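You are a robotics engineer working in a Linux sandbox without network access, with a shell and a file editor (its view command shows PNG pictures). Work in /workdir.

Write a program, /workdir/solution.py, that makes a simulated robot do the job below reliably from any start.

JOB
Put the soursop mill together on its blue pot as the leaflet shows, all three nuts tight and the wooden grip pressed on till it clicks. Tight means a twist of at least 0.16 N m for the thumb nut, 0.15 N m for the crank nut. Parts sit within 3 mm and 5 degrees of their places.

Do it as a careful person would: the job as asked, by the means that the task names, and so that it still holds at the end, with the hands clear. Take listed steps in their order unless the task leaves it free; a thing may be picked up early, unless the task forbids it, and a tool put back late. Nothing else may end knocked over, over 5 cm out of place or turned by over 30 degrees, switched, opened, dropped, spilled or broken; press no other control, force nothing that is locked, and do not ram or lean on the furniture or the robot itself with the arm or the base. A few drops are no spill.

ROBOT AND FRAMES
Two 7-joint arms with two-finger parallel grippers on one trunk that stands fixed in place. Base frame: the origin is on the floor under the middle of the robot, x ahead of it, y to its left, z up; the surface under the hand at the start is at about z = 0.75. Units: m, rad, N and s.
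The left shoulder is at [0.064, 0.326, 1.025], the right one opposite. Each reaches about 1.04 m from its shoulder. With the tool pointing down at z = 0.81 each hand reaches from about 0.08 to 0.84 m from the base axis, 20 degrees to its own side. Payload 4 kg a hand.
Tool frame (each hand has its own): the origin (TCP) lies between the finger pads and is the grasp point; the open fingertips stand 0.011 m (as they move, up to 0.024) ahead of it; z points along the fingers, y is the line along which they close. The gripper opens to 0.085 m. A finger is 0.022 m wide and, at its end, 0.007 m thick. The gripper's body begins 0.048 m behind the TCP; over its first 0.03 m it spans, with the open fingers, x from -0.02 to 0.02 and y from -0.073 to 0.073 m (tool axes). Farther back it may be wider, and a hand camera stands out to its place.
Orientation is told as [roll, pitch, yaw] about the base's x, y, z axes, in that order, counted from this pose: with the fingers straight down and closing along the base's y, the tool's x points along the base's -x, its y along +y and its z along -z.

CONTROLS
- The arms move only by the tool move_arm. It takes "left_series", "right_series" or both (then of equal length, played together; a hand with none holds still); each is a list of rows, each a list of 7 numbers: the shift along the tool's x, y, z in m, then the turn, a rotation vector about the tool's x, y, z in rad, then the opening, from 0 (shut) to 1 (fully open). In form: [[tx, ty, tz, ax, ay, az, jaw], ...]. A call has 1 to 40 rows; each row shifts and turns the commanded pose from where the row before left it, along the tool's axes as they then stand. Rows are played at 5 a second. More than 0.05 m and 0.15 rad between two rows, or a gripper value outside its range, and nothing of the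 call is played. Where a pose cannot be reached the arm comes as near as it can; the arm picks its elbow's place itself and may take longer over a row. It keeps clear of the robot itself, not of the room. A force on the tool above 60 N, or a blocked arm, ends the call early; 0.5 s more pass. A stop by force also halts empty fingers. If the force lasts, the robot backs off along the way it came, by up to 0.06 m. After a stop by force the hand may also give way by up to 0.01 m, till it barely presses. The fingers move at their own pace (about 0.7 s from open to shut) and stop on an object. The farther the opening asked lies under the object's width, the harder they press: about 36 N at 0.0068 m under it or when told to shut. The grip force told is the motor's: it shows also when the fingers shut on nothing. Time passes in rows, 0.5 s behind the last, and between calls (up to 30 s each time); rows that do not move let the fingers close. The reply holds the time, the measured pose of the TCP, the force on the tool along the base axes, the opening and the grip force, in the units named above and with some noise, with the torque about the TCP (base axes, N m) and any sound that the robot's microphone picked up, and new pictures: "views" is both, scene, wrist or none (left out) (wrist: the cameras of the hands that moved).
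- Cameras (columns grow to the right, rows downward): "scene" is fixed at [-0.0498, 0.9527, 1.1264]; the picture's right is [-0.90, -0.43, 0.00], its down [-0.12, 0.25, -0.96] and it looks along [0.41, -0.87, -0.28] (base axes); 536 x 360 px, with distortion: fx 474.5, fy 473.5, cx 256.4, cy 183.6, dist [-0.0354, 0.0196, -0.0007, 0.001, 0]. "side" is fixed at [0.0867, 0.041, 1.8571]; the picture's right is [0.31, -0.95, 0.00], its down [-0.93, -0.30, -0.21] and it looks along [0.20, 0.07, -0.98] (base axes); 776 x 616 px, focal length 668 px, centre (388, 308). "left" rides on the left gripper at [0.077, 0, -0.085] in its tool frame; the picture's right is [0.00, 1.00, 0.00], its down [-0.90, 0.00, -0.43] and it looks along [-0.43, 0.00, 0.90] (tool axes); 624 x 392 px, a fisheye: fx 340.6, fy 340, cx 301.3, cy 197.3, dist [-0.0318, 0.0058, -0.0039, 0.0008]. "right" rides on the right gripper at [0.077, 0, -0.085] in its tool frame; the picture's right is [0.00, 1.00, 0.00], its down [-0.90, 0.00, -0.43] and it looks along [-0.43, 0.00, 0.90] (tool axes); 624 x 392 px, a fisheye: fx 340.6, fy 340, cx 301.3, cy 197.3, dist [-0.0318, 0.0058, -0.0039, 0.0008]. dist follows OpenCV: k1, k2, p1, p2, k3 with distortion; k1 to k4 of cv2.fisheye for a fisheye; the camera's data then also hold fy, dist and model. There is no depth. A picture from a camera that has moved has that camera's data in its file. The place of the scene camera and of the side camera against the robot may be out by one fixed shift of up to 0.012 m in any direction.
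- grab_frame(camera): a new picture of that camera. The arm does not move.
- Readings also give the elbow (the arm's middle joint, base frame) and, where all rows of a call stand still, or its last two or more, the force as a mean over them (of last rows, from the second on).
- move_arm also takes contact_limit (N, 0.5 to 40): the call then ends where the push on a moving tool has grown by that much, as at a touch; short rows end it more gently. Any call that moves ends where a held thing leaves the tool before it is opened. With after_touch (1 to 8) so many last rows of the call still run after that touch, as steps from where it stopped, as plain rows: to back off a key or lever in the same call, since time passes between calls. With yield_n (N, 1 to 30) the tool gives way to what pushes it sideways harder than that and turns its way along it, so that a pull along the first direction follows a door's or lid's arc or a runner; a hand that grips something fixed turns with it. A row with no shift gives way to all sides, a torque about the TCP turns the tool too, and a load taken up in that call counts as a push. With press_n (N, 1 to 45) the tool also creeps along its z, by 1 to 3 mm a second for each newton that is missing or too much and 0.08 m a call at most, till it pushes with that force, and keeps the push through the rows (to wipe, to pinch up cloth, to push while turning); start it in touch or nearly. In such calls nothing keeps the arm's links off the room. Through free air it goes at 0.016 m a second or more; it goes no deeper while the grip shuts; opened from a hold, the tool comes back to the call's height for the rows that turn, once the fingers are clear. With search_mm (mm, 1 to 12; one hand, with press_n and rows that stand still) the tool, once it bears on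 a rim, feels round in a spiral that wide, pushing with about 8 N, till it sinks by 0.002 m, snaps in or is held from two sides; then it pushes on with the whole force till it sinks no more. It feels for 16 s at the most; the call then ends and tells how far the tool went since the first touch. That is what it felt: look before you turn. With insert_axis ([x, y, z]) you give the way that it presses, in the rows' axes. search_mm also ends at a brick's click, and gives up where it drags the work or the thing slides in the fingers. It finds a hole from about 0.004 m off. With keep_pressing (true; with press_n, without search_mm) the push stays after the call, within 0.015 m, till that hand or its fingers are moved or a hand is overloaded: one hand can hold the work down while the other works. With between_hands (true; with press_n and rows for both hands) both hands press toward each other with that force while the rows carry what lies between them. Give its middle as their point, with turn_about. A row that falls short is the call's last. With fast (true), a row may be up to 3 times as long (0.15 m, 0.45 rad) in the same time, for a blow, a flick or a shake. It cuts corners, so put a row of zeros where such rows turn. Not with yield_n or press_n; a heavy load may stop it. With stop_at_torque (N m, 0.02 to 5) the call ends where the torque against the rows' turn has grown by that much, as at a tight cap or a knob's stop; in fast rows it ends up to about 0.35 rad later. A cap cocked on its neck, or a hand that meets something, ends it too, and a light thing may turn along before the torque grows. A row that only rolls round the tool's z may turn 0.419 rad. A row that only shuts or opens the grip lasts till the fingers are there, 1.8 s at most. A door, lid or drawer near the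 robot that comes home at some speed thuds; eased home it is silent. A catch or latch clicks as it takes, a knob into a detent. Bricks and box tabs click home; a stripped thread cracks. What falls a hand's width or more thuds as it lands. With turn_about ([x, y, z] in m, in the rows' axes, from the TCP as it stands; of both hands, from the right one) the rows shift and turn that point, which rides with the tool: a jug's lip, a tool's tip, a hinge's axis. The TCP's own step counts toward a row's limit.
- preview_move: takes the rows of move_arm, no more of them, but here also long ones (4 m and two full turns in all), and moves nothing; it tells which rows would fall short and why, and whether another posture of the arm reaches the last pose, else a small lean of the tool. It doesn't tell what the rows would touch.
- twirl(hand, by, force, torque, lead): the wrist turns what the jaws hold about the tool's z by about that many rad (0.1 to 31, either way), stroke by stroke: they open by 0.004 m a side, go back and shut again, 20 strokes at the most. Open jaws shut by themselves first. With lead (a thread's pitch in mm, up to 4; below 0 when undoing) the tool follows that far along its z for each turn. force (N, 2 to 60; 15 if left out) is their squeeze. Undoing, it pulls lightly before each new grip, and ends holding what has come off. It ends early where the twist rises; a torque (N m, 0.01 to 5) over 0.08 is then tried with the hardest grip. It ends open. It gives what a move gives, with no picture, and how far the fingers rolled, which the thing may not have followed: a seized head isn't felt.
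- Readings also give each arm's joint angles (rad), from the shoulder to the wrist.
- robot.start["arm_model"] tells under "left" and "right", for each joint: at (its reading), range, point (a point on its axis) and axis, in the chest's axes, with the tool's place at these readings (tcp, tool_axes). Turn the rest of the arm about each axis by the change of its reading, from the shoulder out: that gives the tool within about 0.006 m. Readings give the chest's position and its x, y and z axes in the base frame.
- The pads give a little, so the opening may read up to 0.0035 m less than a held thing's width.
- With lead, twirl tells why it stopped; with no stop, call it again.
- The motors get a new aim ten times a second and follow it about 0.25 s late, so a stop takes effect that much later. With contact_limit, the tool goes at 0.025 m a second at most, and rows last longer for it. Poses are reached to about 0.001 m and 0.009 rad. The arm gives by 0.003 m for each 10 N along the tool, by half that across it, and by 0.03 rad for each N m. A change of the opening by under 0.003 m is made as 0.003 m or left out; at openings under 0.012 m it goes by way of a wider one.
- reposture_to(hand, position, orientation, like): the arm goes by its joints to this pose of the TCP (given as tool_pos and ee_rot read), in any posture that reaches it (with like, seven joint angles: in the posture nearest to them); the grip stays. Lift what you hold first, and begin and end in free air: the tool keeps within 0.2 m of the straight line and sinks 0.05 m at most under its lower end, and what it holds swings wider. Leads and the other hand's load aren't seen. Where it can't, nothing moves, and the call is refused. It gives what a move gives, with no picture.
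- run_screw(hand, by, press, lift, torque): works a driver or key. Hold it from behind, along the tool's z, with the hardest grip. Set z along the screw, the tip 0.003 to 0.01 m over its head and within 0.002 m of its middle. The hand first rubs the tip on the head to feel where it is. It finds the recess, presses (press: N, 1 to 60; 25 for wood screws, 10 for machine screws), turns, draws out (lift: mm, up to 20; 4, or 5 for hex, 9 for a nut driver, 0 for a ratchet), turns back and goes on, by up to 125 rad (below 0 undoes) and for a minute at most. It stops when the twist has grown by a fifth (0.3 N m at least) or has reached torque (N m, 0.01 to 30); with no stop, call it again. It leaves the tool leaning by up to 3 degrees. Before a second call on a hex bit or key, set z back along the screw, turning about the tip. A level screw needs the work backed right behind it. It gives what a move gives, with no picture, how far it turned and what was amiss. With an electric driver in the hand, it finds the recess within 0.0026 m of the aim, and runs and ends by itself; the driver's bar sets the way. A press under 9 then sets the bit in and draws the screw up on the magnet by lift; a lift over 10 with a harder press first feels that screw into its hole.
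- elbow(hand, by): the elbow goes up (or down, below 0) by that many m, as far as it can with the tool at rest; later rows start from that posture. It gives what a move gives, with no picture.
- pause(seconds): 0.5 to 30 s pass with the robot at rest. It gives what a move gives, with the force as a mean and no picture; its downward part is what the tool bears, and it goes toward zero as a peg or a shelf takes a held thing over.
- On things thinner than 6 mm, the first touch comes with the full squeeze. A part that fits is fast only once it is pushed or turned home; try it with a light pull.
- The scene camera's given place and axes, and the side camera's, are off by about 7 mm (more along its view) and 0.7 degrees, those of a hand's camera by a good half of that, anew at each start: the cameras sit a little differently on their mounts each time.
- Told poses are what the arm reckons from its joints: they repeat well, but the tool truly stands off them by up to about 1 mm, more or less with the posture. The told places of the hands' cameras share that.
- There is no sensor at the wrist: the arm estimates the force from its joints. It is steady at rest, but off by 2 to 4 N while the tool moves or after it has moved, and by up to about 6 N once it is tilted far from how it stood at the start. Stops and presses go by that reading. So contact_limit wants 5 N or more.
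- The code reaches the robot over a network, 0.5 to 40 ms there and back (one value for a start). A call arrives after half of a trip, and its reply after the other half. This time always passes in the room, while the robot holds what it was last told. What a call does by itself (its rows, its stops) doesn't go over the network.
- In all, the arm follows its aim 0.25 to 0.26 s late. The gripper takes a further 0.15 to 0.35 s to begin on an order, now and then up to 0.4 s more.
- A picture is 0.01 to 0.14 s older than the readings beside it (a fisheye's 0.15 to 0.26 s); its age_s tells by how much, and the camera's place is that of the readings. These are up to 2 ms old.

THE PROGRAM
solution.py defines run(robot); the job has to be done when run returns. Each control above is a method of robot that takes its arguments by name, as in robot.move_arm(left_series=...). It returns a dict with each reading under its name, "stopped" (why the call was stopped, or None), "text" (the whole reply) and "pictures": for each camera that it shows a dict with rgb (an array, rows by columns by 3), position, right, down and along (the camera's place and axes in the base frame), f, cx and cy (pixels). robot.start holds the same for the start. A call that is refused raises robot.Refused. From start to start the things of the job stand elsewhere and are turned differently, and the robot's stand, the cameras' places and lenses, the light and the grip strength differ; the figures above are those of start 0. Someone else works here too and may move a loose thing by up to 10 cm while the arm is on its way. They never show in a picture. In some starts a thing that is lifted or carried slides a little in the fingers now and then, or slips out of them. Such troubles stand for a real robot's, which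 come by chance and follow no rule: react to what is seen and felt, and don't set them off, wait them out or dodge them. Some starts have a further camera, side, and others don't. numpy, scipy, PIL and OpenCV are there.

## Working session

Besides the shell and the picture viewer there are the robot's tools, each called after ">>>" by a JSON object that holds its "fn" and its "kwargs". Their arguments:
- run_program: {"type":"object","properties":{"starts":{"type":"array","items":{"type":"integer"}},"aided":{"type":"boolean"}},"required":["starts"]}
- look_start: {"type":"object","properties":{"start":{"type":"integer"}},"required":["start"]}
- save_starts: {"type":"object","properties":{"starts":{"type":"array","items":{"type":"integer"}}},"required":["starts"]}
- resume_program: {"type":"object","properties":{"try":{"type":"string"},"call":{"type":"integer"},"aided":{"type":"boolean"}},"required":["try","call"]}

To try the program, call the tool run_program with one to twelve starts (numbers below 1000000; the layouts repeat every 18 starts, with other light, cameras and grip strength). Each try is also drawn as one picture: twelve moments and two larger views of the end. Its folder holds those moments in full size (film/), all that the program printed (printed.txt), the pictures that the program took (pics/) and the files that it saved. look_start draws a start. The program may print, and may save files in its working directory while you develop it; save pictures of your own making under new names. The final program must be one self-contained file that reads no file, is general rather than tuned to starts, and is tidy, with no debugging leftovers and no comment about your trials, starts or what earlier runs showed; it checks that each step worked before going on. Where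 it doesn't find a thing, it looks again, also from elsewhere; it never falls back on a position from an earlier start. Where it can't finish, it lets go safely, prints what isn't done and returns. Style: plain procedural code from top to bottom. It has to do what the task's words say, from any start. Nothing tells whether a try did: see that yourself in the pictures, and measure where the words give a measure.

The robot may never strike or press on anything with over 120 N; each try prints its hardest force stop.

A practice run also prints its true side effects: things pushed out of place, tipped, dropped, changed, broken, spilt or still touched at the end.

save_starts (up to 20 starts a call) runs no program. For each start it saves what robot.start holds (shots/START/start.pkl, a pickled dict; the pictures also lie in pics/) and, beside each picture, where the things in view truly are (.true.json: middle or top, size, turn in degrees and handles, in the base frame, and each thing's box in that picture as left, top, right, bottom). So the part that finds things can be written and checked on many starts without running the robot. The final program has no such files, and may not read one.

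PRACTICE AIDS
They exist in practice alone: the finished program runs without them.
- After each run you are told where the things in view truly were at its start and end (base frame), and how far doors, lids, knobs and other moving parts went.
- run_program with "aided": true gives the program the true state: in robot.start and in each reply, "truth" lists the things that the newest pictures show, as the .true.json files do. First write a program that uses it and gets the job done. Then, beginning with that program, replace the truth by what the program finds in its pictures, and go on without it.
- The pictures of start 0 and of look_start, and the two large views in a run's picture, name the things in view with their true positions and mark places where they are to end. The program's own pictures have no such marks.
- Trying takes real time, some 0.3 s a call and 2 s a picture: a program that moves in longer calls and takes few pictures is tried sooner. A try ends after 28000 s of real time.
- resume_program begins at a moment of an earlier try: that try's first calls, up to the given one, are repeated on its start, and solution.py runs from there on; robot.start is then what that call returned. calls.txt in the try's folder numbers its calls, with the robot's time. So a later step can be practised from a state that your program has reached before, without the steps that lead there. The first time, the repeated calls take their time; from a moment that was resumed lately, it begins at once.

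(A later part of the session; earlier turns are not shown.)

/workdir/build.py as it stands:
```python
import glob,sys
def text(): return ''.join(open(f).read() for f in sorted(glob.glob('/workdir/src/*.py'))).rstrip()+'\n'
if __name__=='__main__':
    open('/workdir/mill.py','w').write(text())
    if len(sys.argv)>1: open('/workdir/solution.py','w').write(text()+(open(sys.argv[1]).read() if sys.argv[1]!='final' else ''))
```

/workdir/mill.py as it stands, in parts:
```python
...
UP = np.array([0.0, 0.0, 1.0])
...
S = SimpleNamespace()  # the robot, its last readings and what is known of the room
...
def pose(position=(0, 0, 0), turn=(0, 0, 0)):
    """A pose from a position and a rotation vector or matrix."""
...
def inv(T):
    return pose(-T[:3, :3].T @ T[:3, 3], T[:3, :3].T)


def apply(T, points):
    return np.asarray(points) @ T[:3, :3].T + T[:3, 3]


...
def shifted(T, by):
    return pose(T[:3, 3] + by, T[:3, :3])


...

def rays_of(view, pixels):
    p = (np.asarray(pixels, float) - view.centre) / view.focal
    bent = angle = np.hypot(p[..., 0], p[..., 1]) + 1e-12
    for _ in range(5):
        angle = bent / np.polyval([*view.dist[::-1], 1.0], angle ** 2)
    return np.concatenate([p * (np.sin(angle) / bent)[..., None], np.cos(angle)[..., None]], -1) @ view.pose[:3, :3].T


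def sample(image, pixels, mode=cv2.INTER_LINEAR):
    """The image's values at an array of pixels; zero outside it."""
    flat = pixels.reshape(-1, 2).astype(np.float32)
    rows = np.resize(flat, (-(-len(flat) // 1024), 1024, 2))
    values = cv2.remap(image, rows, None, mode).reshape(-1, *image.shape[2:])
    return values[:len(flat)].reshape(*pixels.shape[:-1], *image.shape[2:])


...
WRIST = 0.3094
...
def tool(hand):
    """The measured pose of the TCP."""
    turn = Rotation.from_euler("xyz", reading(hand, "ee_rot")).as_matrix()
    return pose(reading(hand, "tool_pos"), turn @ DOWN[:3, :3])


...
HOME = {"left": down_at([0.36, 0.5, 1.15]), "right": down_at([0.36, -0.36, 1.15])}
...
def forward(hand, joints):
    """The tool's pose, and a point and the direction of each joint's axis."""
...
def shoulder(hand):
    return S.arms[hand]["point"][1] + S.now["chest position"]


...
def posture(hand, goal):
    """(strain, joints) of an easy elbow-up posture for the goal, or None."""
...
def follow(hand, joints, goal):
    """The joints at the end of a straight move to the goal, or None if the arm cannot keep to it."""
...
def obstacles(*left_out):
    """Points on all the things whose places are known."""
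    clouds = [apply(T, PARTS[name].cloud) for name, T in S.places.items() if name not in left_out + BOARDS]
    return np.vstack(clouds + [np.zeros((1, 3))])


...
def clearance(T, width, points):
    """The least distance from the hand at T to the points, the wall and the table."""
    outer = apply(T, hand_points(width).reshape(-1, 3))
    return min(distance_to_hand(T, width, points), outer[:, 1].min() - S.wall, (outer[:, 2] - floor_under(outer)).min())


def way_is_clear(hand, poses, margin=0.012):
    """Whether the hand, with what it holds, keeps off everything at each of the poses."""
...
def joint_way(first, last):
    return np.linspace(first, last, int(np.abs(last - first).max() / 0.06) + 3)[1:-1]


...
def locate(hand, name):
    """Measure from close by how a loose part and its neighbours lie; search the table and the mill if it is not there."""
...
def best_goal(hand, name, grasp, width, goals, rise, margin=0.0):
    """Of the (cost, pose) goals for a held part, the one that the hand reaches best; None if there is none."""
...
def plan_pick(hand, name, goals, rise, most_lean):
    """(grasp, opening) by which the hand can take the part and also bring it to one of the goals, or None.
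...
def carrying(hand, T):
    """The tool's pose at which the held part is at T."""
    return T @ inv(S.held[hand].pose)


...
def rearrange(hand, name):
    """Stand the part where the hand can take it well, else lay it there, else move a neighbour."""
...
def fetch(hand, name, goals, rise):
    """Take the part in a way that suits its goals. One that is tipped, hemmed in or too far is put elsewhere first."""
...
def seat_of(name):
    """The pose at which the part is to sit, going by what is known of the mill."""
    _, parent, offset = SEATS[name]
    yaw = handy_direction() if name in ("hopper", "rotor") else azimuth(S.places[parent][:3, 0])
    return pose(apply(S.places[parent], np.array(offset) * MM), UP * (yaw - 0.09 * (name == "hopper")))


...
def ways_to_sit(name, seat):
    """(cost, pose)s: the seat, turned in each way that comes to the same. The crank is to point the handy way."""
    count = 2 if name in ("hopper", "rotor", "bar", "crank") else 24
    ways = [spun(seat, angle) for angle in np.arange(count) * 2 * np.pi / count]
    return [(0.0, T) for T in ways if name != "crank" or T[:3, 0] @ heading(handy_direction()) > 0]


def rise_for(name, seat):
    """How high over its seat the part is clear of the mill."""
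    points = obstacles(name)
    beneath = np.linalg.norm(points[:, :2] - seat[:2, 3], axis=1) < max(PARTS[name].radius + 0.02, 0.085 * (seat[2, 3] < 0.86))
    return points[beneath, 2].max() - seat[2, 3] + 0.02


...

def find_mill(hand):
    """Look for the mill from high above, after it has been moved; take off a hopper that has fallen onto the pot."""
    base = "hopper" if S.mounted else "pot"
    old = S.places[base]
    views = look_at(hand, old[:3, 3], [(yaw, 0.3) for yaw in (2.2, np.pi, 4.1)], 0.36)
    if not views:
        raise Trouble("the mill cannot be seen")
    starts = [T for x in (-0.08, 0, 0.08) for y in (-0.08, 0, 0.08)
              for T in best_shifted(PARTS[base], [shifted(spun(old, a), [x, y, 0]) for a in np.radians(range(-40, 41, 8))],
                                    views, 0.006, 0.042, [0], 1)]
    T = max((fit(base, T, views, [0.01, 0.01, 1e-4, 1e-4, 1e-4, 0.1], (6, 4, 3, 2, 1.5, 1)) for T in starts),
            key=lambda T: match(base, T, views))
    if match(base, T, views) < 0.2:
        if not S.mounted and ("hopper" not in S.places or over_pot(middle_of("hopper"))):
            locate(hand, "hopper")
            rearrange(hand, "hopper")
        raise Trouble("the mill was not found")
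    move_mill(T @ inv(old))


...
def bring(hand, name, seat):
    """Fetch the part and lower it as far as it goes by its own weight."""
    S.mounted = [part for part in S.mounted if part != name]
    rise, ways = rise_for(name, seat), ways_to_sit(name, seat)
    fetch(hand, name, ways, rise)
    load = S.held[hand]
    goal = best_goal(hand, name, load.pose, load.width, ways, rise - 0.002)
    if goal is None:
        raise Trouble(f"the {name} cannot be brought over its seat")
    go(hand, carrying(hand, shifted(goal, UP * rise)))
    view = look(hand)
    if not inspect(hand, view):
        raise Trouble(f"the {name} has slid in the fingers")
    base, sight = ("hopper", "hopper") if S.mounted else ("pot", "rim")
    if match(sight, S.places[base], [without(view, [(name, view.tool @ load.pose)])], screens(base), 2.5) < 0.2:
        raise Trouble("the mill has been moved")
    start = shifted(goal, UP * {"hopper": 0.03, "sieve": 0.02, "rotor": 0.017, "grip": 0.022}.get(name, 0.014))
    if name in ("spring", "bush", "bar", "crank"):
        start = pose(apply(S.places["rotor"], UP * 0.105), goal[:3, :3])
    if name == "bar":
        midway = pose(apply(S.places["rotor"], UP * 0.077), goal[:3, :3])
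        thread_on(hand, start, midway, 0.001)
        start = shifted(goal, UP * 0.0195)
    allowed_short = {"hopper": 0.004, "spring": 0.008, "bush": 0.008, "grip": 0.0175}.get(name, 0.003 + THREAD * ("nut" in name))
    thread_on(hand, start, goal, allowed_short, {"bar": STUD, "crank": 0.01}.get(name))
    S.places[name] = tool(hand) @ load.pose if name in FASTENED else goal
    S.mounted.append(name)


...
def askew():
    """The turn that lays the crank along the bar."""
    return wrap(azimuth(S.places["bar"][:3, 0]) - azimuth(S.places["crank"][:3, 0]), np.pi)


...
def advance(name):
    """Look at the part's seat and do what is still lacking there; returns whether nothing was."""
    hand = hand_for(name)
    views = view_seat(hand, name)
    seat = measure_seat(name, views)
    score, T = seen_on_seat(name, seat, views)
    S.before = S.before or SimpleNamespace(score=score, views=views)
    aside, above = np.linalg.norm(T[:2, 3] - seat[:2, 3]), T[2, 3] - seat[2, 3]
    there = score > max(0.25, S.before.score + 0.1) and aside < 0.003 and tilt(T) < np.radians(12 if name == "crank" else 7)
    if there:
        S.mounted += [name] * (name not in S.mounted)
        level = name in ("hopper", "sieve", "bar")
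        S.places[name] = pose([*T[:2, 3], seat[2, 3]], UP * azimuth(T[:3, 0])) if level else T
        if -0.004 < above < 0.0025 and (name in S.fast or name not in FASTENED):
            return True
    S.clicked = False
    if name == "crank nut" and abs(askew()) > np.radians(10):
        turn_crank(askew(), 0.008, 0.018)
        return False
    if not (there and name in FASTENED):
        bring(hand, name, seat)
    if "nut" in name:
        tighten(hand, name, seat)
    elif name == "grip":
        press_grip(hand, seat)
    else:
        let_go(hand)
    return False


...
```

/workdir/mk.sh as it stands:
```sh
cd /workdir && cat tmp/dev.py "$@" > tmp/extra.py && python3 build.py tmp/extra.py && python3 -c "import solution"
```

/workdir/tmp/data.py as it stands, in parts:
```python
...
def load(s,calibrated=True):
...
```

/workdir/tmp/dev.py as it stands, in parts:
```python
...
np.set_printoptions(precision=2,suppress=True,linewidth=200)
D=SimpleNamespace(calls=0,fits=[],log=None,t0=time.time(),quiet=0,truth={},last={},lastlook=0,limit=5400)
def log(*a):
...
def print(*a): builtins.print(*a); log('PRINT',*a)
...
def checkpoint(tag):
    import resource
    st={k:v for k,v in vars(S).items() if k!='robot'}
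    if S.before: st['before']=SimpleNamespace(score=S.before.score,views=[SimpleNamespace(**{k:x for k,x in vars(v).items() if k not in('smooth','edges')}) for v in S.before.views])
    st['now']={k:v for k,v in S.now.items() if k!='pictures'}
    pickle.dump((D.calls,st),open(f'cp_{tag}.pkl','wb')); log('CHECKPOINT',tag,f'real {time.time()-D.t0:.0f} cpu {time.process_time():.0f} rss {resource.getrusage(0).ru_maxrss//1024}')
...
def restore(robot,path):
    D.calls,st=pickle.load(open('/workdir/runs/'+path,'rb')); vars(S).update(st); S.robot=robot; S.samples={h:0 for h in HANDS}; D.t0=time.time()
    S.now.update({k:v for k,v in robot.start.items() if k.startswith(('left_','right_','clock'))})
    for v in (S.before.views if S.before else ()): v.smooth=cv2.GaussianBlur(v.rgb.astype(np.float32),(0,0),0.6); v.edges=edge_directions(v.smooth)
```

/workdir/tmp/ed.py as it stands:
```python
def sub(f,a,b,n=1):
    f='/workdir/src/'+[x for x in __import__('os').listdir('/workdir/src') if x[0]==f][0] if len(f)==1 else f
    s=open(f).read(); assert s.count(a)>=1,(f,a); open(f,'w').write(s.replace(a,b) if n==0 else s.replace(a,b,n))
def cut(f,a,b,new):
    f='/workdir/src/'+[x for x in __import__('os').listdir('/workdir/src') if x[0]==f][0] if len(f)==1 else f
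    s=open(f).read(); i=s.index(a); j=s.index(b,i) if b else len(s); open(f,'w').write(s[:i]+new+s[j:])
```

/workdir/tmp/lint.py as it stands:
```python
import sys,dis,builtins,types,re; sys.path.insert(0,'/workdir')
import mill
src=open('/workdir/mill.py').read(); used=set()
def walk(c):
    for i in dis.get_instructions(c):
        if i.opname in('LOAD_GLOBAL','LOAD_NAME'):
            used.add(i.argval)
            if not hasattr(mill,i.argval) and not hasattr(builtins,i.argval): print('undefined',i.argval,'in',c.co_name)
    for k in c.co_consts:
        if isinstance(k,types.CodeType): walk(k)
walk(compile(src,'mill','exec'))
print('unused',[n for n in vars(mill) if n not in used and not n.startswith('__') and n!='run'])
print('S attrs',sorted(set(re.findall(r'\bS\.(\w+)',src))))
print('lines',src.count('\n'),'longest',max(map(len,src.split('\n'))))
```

View /workdir/runs/037_start58/film.png

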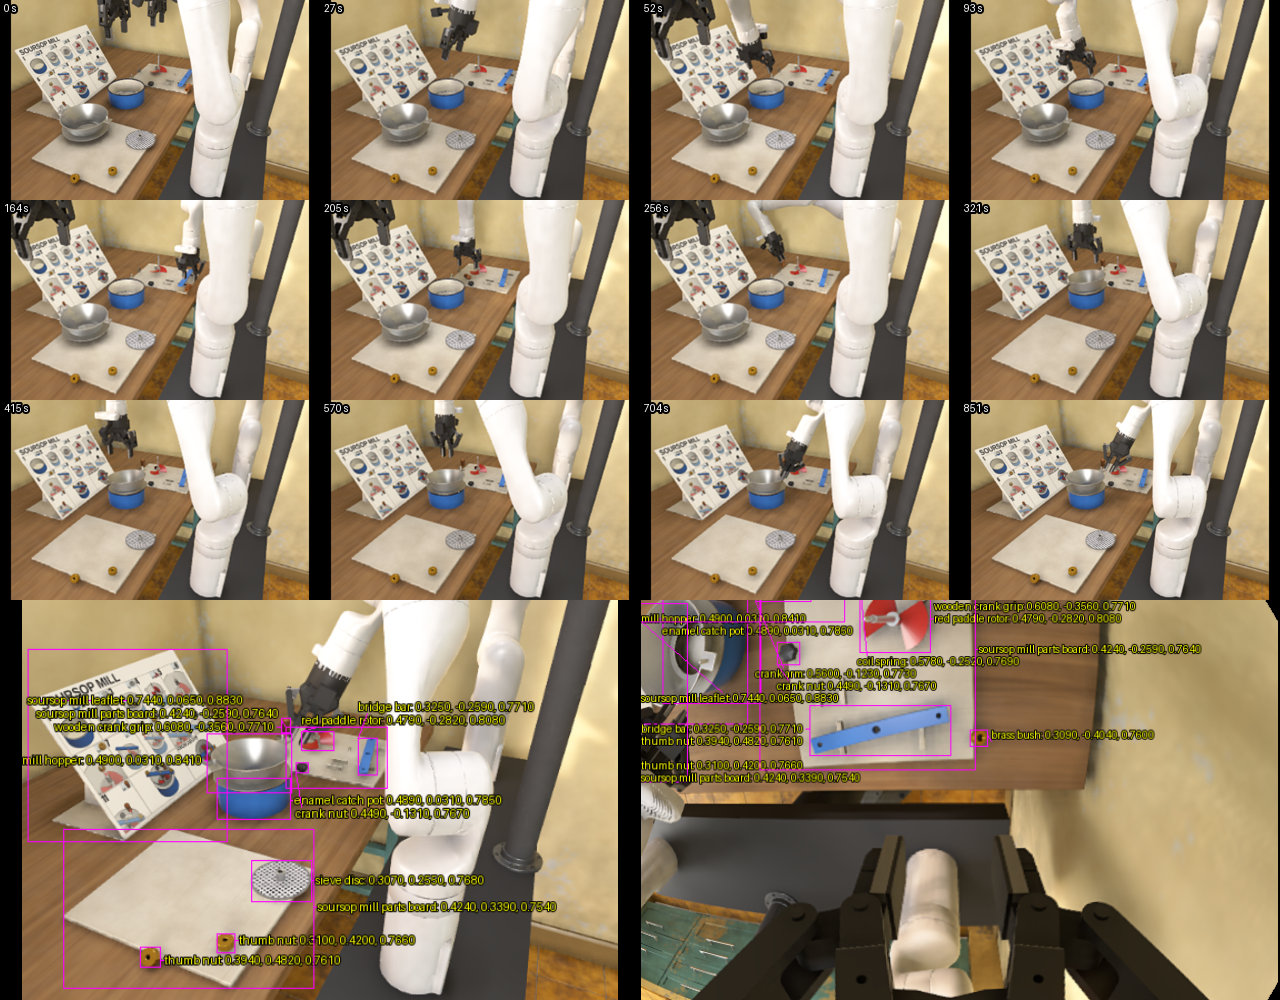

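```bash
cd /workdir && for d in runs/01[4-9]* runs/020* runs/034*; do grep -h "lower hopper\|taken pinch" $d/log.txt | grep -B1 "lower hopper" | sed 's/.*pinch \([0-9.]*\).*/p\1/; s/.*short \([-0-9.]*\).*/\1/' | grep -v '^--' | tr '\n' ' '; echo -n '| '; done; echo; cat > tmp/e1.py <<'EOF'
from ed import *
sub('j','''            locate(hand, "hopper")
            rearrange(hand, "hopper")
''','''            clear_pot(hand)
''')
sub('j','def find_mill','''def clear_pot(hand):
    """Take off a hopper that lies askew on the pot and hides it."""
    S.mounted.clear()
    locate(hand, "hopper")
    rearrange(hand, "hopper")


def find_mill''')
sub('j','''after it has been moved; take off a hopper that has fallen onto the pot."""''','''after it has been moved."""''')
sub('j','''    if name == "crank nut" and abs(askew())''','''    if name == "hopper" and S.mounted:
        clear_pot(hand)
        return False
    if name == "crank nut" and abs(askew())''')
cut('d','def rays_of','def sample','')
sub('j','''    S.before = S.before or SimpleNamespace(score=score, views=views)
''','''    S.before = score if S.before is None else S.before
''')
sub('j','S.before.score + 0.1','S.before + 0.1')
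cut('/workdir/tmp/dev.py',"    if S.before: st['before']","    st['now']=",'')
cut('/workdir/tmp/dev.py',"    for v in (S.before.views",None,"    S.before=getattr(S.before,'score',S.before)\n")
EOF
PYTHONPATH=tmp python3 tmp/e1.py; grep -l rays_of tmp/*.py; cat > tmp/q2.py <<'EOF'
import sys,glob,json,pickle; sys.path.insert(0,'/workdir')
from mill import *
import mill
st=pickle.load(open('/workdir/runs/034_start62/cp_332_spring.pkl','rb'))[1]; vars(S).update(st)
print({k:(T[:3,3]*1000).round().tolist() for k,T in S.places.items()}, S.held, S.mounted)
EOF
python3 build.py; python3 tmp/q2.py; ls runs/034_start62/cp*; grep -n "" runs/034_start62/log.txt | sed -n '/332_spring/,/bush/p' | cut -c1-200 | head -50
```

```text
| | | | | | | | | | | | | | | p3.1 -1.2 | p3.5 -0.7 | p3.2 -1.0 | p4.7 0.2 | p3.2 -1.6 | p3.6 -1.3 | p3.2 -0.2 | | | p3.3 -0.2 | p4.9 -0.1 | p3.7 0.5 | p3.3 -0.4 | p4.8 -0.0 | p3.2 0.1 | p3.6 -0.6 | | p3.3 -1.2 | p4.1 0.7 | p4.9 0.3 | p3.3 0.2 | p3.3 5.8 | | p3.1 -0.4 | | | | p2.7 -0.3 | p4.9 -0.3 | p3.1 -1.3 | p4.8 -0.0 | p2.8 0.1 | p3.5 -2.1 | p3.1 1.5 | p3.0 -2.3 | p3.2 -0.8 | p3.1 -1.1 | | p3.2 -1.2 | p3.2 -0.3 | p4.8 -0.1 | p3.2 -1.6 | p3.3 13.9 p3.3 -1.0 | p3.2 0.1 | p3.5 -1.2 | p3.1 0.0 | p3.6 -0.2 | 
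tmp/e1.py
{'pot': [558.0, 141.0, 750.0], 'left board': [510.0, 407.0, 750.0], 'right board': [478.0, -226.0, 750.0], 'leaflet': [803.0, 2.0, 750.0], 'stands': [478.0, -226.0, 750.0], 'bar': [367.0, -233.0, 768.0], 'crank nut': [588.0, -107.0, 758.0], 'bush': [487.0, -317.0, 757.0], 'first thumb nut': [359.0, 476.0, 755.0], 'second thumb nut': [438.0, 513.0, 758.0], 'spring': [409.0, -68.0, 750.0], 'crank': [431.0, -275.0, 774.0], 'grip': [584.0, -200.0, 758.0], 'hopper': [558.0, 141.0, 800.0], 'sieve': [558.0, 141.0, 804.0], 'rotor': [558.0, 140.0, 810.0]} {'left': None, 'right': None} ['hopper', 'sieve', 'rotor']
runs/034_start62/cp_100_hopper.pkl
runs/034_start62/cp_144_hopper.pkl
runs/034_start62/cp_154_sieve.pkl
runs/034_start62/cp_196_sieve.pkl
runs/034_start62/cp_206_rotor.pkl
runs/034_start62/cp_244_rotor.pkl
runs/034_start62/cp_322_rotor.pkl
runs/034_start62/cp_332_spring.pkl
runs/034_start62/cp_378_spring.pkl
runs/034_start62/cp_425_spring.pkl
runs/034_start62/cp_470_spring.pkl
runs/034_start62/cp_480_bush.pkl
runs/034_start62/cp_520_bush.pkl
runs/034_start62/cp_530_bar.pkl
runs/034_start62/cp_573_bar.pkl
runs/034_start62/cp_583_first_thumb_nut.pkl
runs/034_start62/cp_653_first_thumb_nut.pkl
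runs/034_start62/cp_740_first_thumb_nut.pkl
runs/034_start62/cp_760_first_thumb_nut.pkl
runs/034_start62/cp_780_first_thumb_nut.pkl
runs/034_start62/cp_800_first_thumb_nut.pkl
runs/034_start62/cp_820_first_thumb_nut.pkl
runs/034_start62/cp_840_first_thumb_nut.pkl
runs/034_start62/cp_end.pkl
74:[332 533s] CHECKPOINT 332_spring real 669 cpu 89 rss 272
75:[341 545s]   fit hopper [335, 338, 341] [558.3 140.8 800.2] tilt 0.0@-145 yaw 81.6 d [ 0.1 -0.2  0. ] m [0.35 0.44 0.39] TRUE-ME [-0.3 -0.8 -0.4] tilt 0 yaw 82.0
76:[341 545s]   fit ears [335, 338, 341] [558.3 140.6 800.1] tilt 0.0@-144 yaw 81.6 d [ 0.  -0.1 -0.1] m [0.33 0.33 0.33] 
77:[341 545s]   fit shaft [335, 338, 341] [558.1 140.2 810.1] tilt 0.4@-118 yaw 89.6 d [0.1 0.  0.1] m [0.46 0.5  0.38] 
78:[341 545s] onseat spring score 0.18 off [ 0.2 -0.4 -3.5] tilt 0.7 yaw 89.7 seat [558.  140.1 834.6] tilt 0.0@0 yaw 89.6 TRUE-ME [-151.2 -208.6  -80.9] tilt 0 yaw -178.0
79:[351 563s]   recognise spring [345, 348, 351] 0.37 [407.2 -68.1 750.6] tilt 0.0@-115 yaw 65.4 TRUE-ME [-0.2 -0.9 -0.3] tilt 0 yaw -178.0
80:[351 563s] take right spring lean 0 tooltilt 0 cost 0.0 room 20
81:[355 570s]   fit spring [355] [407.2 -68.6 750.6] tilt 0.0@-127 yaw 65.4 d [ 0.  -0.4  0. ] m [0.32] TRUE-ME [-0.2 -0.4 -0.3] tilt 0 yaw -178.0
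82:[360 575s]   inhand spring 360 score 0.27 px 1.1 d [0.1 0.4 0.1] [-0.1  0.2  0. ]
83:[363 579s]   taken pinch 16.8 now 16.8 off plan [-0.08  0.    0.21]
84:[363 579s] DETOUR False
85:[365 583s] PRINT Trouble: no clear way for the right hand to [0.56 0.14 0.96].
86:[367 585s] set_down right spring
87:[370 589s]   inhand spring 370 score 0.33 px 1.0 d [-0.2  0.  -0.4] [ 0.  -0.1 -0. ]
88:[373 591s] move_arm {'contact_limit': 6} | stopped in row 13 (right hand): the force on the tool changed by as much as was asked; the commanded pose now  | 
89:[373 594s]   lower spring short 5.5 [356.  -56.1] F [1.  0.5 1.1]
90:[378 600s] CHECKPOINT 378_spring real 729 cpu 91 rss 272
91:[388 614s]   fit hopper [382, 385, 388] [558.3 140.7 800.1] tilt 0.0@-143 yaw 81.7 d [ 0.  -0.1 -0. ] m [0.42 0.46 0.43] TRUE-ME [-0.3 -0.7 -0.4] tilt 0 yaw 82.0
92:[388 614s]   fit ears [382, 385, 388] [558.4 140.6 800.1] tilt 0.0@-142 yaw 81.8 d [ 0.  -0.1 -0.1] m [0.35 0.34 0.37] 
93:[388 614s]   fit shaft [382, 385, 388] [557.9 140.2 810.1] tilt 0.3@-95 yaw 89.8 d [-0.2  0.  -0. ] m [0.48 0.52 0.42] 
94:[388 614s] onseat spring score 0.18 off [ 0.3 -0.4 -3.4] tilt 0.5 yaw 89.7 seat [557.9 140.  834.6] tilt 0.0@0 yaw 89.8 TRUE-ME [-202.2 -196.6  -80.9] tilt 0 yaw 178.0
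95:[398 633s]   recognise spring [392, 395, 398] 0.43 [356.2 -55.9 750.6] tilt 0.0@-106 yaw 73.5 TRUE-ME [-0.2 -1.1 -0.4] tilt 0 yaw 178.0
96:[398 633s] take right spring lean 0 tooltilt 0 cost 0.0 room 20
97:[402 640s]   fit spring [402] [356.3 -56.5 750.6] tilt 0.0@-87 yaw 73.5 d [ 0.1 -0.6 -0. ] m [0.34] TRUE-ME [-0.3 -0.5 -0.4] tilt 0 yaw 178.0
98:[407 646s]   inhand spring 407 score 0.34 px 3.2 d [-0.3  0.1  2.1] [-0.1 -0.3  0. ]
99:[410 649s]   taken pinch 16.8 now 16.8 off plan [ 0.13  0.   -0.55]
100:[410 649s] DETOUR False
101:[412 653s] PRINT Trouble: no clear way for the right hand to [0.56 0.14 0.96].
102:[414 655s] set_down right spring
103:[417 659s]   inhand spring 417 score 0.32 px 0.2 d [-0.3  0.   0.3] [-0.1 -0.2 -0. ]
104:[420 661s] move_arm {'contact_limit': 6} | stopped in row 12 (right hand): the force on the tool changed by as much as was asked; the commanded pose now  | 
105:[420 664s]   lower spring short 5.6 [356.3 -56.4] F [ 0.  -0.5  1.3]
106:[425 670s] CHECKPOINT 425_spring real 793 cpu 93 rss 272
107:[437 689s]   fit hopper [431, 434, 437] [558.1 140.8 800.2] tilt 0.0@-140 yaw 81.8 d [-0.2  0.   0. ] m [0.42 0.46 0.38] TRUE-ME [-0.1 -0.7 -0.4] tilt 0 yaw 82.0
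108:[437 689s]   fit ears [431, 434, 437] [558.3 140.7 800.1] tilt 0.0@-140 yaw 81.7 d [ 0.1 -0.1 -0.1] m [0.37 0.35 0.37] 
109:[437 689s]   fit shaft [431, 434, 437] [557.8 140.2 810.2] tilt 0.3@-90 yaw 89.7 d [ 0.1 -0.   0.1] m [0.42 0.54 0.49] 
110:[437 689s] onseat spring score 0.18 off [-0.1 -0.9 -5.2] tilt 0.5 yaw 89.7 seat [557.8 140.  834.7] tilt 0.0@0 yaw 89.7 TRUE-ME [-201.7 -196.1  -79.2] tilt 0 yaw 180.0
111:[447 708s]   recognise spring [441, 444, 447] 0.42 [356.7 -56.1 750.7] tilt 0.0@-50 yaw 130.1 TRUE-ME [-0.7 -0.9 -0.5] tilt 0 yaw 180.0
112:[447 708s] take right spring lean 0 tooltilt 0 cost 0.0 room 20
113:[451 714s]   fit spring [451] [356.4 -56.3 750.7] tilt 0.0@-34 yaw 130.1 d [-0.3 -0.2 -0. ] m [0.31] TRUE-ME [-0.4 -0.7 -0.4] tilt 0 yaw 180.0
114:[456 720s]   inhand spring 456 score 0.35 px 1.5 d [-0.3  0.2  1.2] [-0.1 -0.3  0. ]
115:[459 724s]   taken pinch 16.8 now 16.8 off plan [-0.22  0.    0.18]
116:[462 727s]   inhand spring 462 score 0.35 px 0.5 d [-0.1 -0.1  0.3] [ 0.1 -0.  -0. ]
117:[466 739s]   lower spring short 0.1 [558.5 139.5] F [ 0.3 -1.7  6.3]
118:[470 744s] CHECKPOINT 470_spring real 864 cpu 95 rss 272
119:[480 761s]   fit hopper [474, 477, 480] [558.4 140.6 800.1] tilt 0.0@-138 yaw 81.7 d [ 0.3 -0.1 -0. ] m [0.39 0.45 0.43] TRUE-ME [-0.4 -0.6 -0.4] tilt 0 yaw 82.0
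120:[480 761s]   fit ears [474, 477, 480] [558.4 140.6 800.1] tilt 0.0@-137 yaw 81.7 d [-0. -0. -0.] m [0.36 0.33 0.35] 
121:[480 761s]   fit shaft [474, 477, 480] [558.  140.1 810. ] tilt 0.3@-102 yaw 89.7 d [-0.1  0.  -0.1] m [0.42 0.47 0.32] 
122:[480 761s] onseat spring score 0.53 off [ 0.  -1.1  0.7] tilt 0.7 yaw 89.8 seat [557.9 140.  834.5] tilt 0.0@0 yaw 89.7 TRUE-ME [ 0.1 -0.  -1. ] tilt 0 yaw 179.0
123:[480 761s] CHECKPOINT 480_bush real 879 cpu 95 rss 272grep: runs/018_start37/log.txt: No such file or directory
grep: runs/018_start43/log.txt: No such file or directory
```

```bash
cd /workdir && cat > tmp/q2.py <<'EOF'
import sys,glob,json,pickle; sys.path.insert(0,'/workdir')
from mill import *
import mill
st=pickle.load(open('/workdir/runs/034_start62/cp_332_spring.pkl','rb'))[1]; vars(S).update(st)
hand,name='right','spring'
S.places[name]=pose([0.4072,-0.0681,0.7506],UP*np.radians(65.4))
seat=seat_of(name); rise,ways=rise_for(name,seat),ways_to_sit(name,seat)
g,o=plan_pick(hand,name,ways,rise,30); S.places.pop(name)
S.held[hand]=SimpleNamespace(name=name,pose=inv(g.pose),width=0.0168); S.now['right_grip_width']=0.0168
goal=best_goal(hand,name,inv(g.pose),0.0168,ways,rise-0.002)
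T=carrying(hand,shifted(goal,UP*rise)); print(rise,T.round(3)); p=posture(hand,T); print(p)
print('clear',way_is_clear(hand,[T]),clearance(T,0.0168,obstacles()), 'left', tool('left')[:3,3])
for up in (0,0.03,0.06,0.1,0.14,0.19):
    over=shifted(T,UP*up); s=follow(hand,p[1],over); print(up,s is not None, way_is_clear(hand,[over]), posture(hand,over) is not None)
print(np.linalg.norm(apply(T,-UP*WRIST)-shoulder(hand)))
h=posture(hand,HOME[hand])[1]
for j in joint_way(h,p[1])[::3]: F=forward(hand,j)[0]; print(F[:3,3].round(3),way_is_clear(hand,[F]),end=';')
EOF
python3 tmp/q2.py; sed -n '360,366p' runs/034_start62/trace.txt | cut -c1-150
```

```text
0.09750590523426415 [[ 1.    -0.003 -0.     0.558]
 [-0.003 -1.     0.     0.14 ]
 [-0.     0.    -1.     0.964]
 [ 0.     0.     0.     1.   ]]
(np.float64(0.352426144580816), array([ 7.55158010e-01,  1.10576401e+00,  0.00000000e+00,  2.73805678e-01,
       -7.49996114e-05,  1.76190421e+00, -7.58535727e-01]))
clear True 0.027928889783040048 left [0.3601 0.5    1.1502]
0 True True True
0.03 False True False
0.06 False True False
0.1 False True False
0.14 False True False
0.19 False True False
0.7320593587334417
[ 0.382 -0.35   1.152] True;[ 0.443 -0.311  1.152] True;[ 0.498 -0.259  1.143] True;[ 0.542 -0.195  1.126] True;[ 0.573 -0.123  1.1  ] True;[ 0.589 -0.044  1.066] True;[0.587 0.036 1.026] True;[0.568 0.115 0.98 ] True;467 740.6 move_arm right 3 [558.7 139.4 866.9] [  0.    -0.11 179.79] F[ 1.6 -0.4  1.1] T[-0.09  0.38 -0.11] w26.9  
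468 741.7 move_arm right 3 [558.5 139.6 873.4] [  0.    -0.11 179.79] F[ 1.1 -1.  -1.8] T[-0.1   0.31 -0.07] w26.9  
469 743.0 move_arm right 4 [558.5 139.6 913.2] [  0.    -0.11 179.79] F[ 1.4 -0.7 -2.7] T[ 0.06  0.3  -0.05] w26.9  
470 744.0 pause right 0 [558.3 139.6 912.8] [  0.    -0.11 179.79] F[ 1.4 -0.6 -2.6] T[ 0.06  0.3  -0.05] w26.9  
471 745.9 move_arm right 3 [558.3 139.6 912.8] [  0.    -0.11 179.79] F[ 1.5 -0.6 -2.5] T[ 0.05  0.31 -0.05] w85.1  
472 751.3 reposture_to right 0 [558.6 130.4 941.4] [ 0.11 -0.11 94.02] F[ 0.1 -0.9 -1.8] T[ 0.09  0.05 -0.12] w85.1  
473 752.3 pause right 0 [558.5 130.5 941.3] [ 0.23 -0.11 94.02] F[ 0.1 -0.9 -1.7] T[ 0.1   0.06 -0.12] w85.1  
```

```bash
cd /workdir && cat > tmp/e1.py <<'EOF'
from ed import *
sub('j','''    fetch(hand, name, ways, rise)
    load = S.held[hand]
    goal = best_goal(hand, name, load.pose, load.width, ways, rise - 0.002)''','''    fetch(hand, name, ways, rise + 0.002)
    load = S.held[hand]
    goal = best_goal(hand, name, load.pose, load.width, ways, rise)''')
sub('j','seat[2, 3] + 0.02\n','seat[2, 3] + 0.019\n')
sub('/workdir/tmp/dev.py','limit=5400','limit=8400')
EOF
PYTHONPATH=tmp python3 tmp/e1.py; sh mk.sh; python3 tmp/lint.py; nproc; free -g | head -2; df -h /workdir | tail -1
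```

```text
unused []
S attrs ['aim', 'arms', 'before', 'chance', 'clicked', 'fast', 'held', 'mount', 'mounted', 'now', 'opening', 'places', 'resting', 'robot', 'samples', 'searches', 'table', 'troubled', 'wall', 'wrong']
lines 1836 longest 140
2
               total        used        free      shared  buff/cache   available
Mem:               3           0           3           0           0           3
/dev/vda        252G  4.2G   78G   6% /
```

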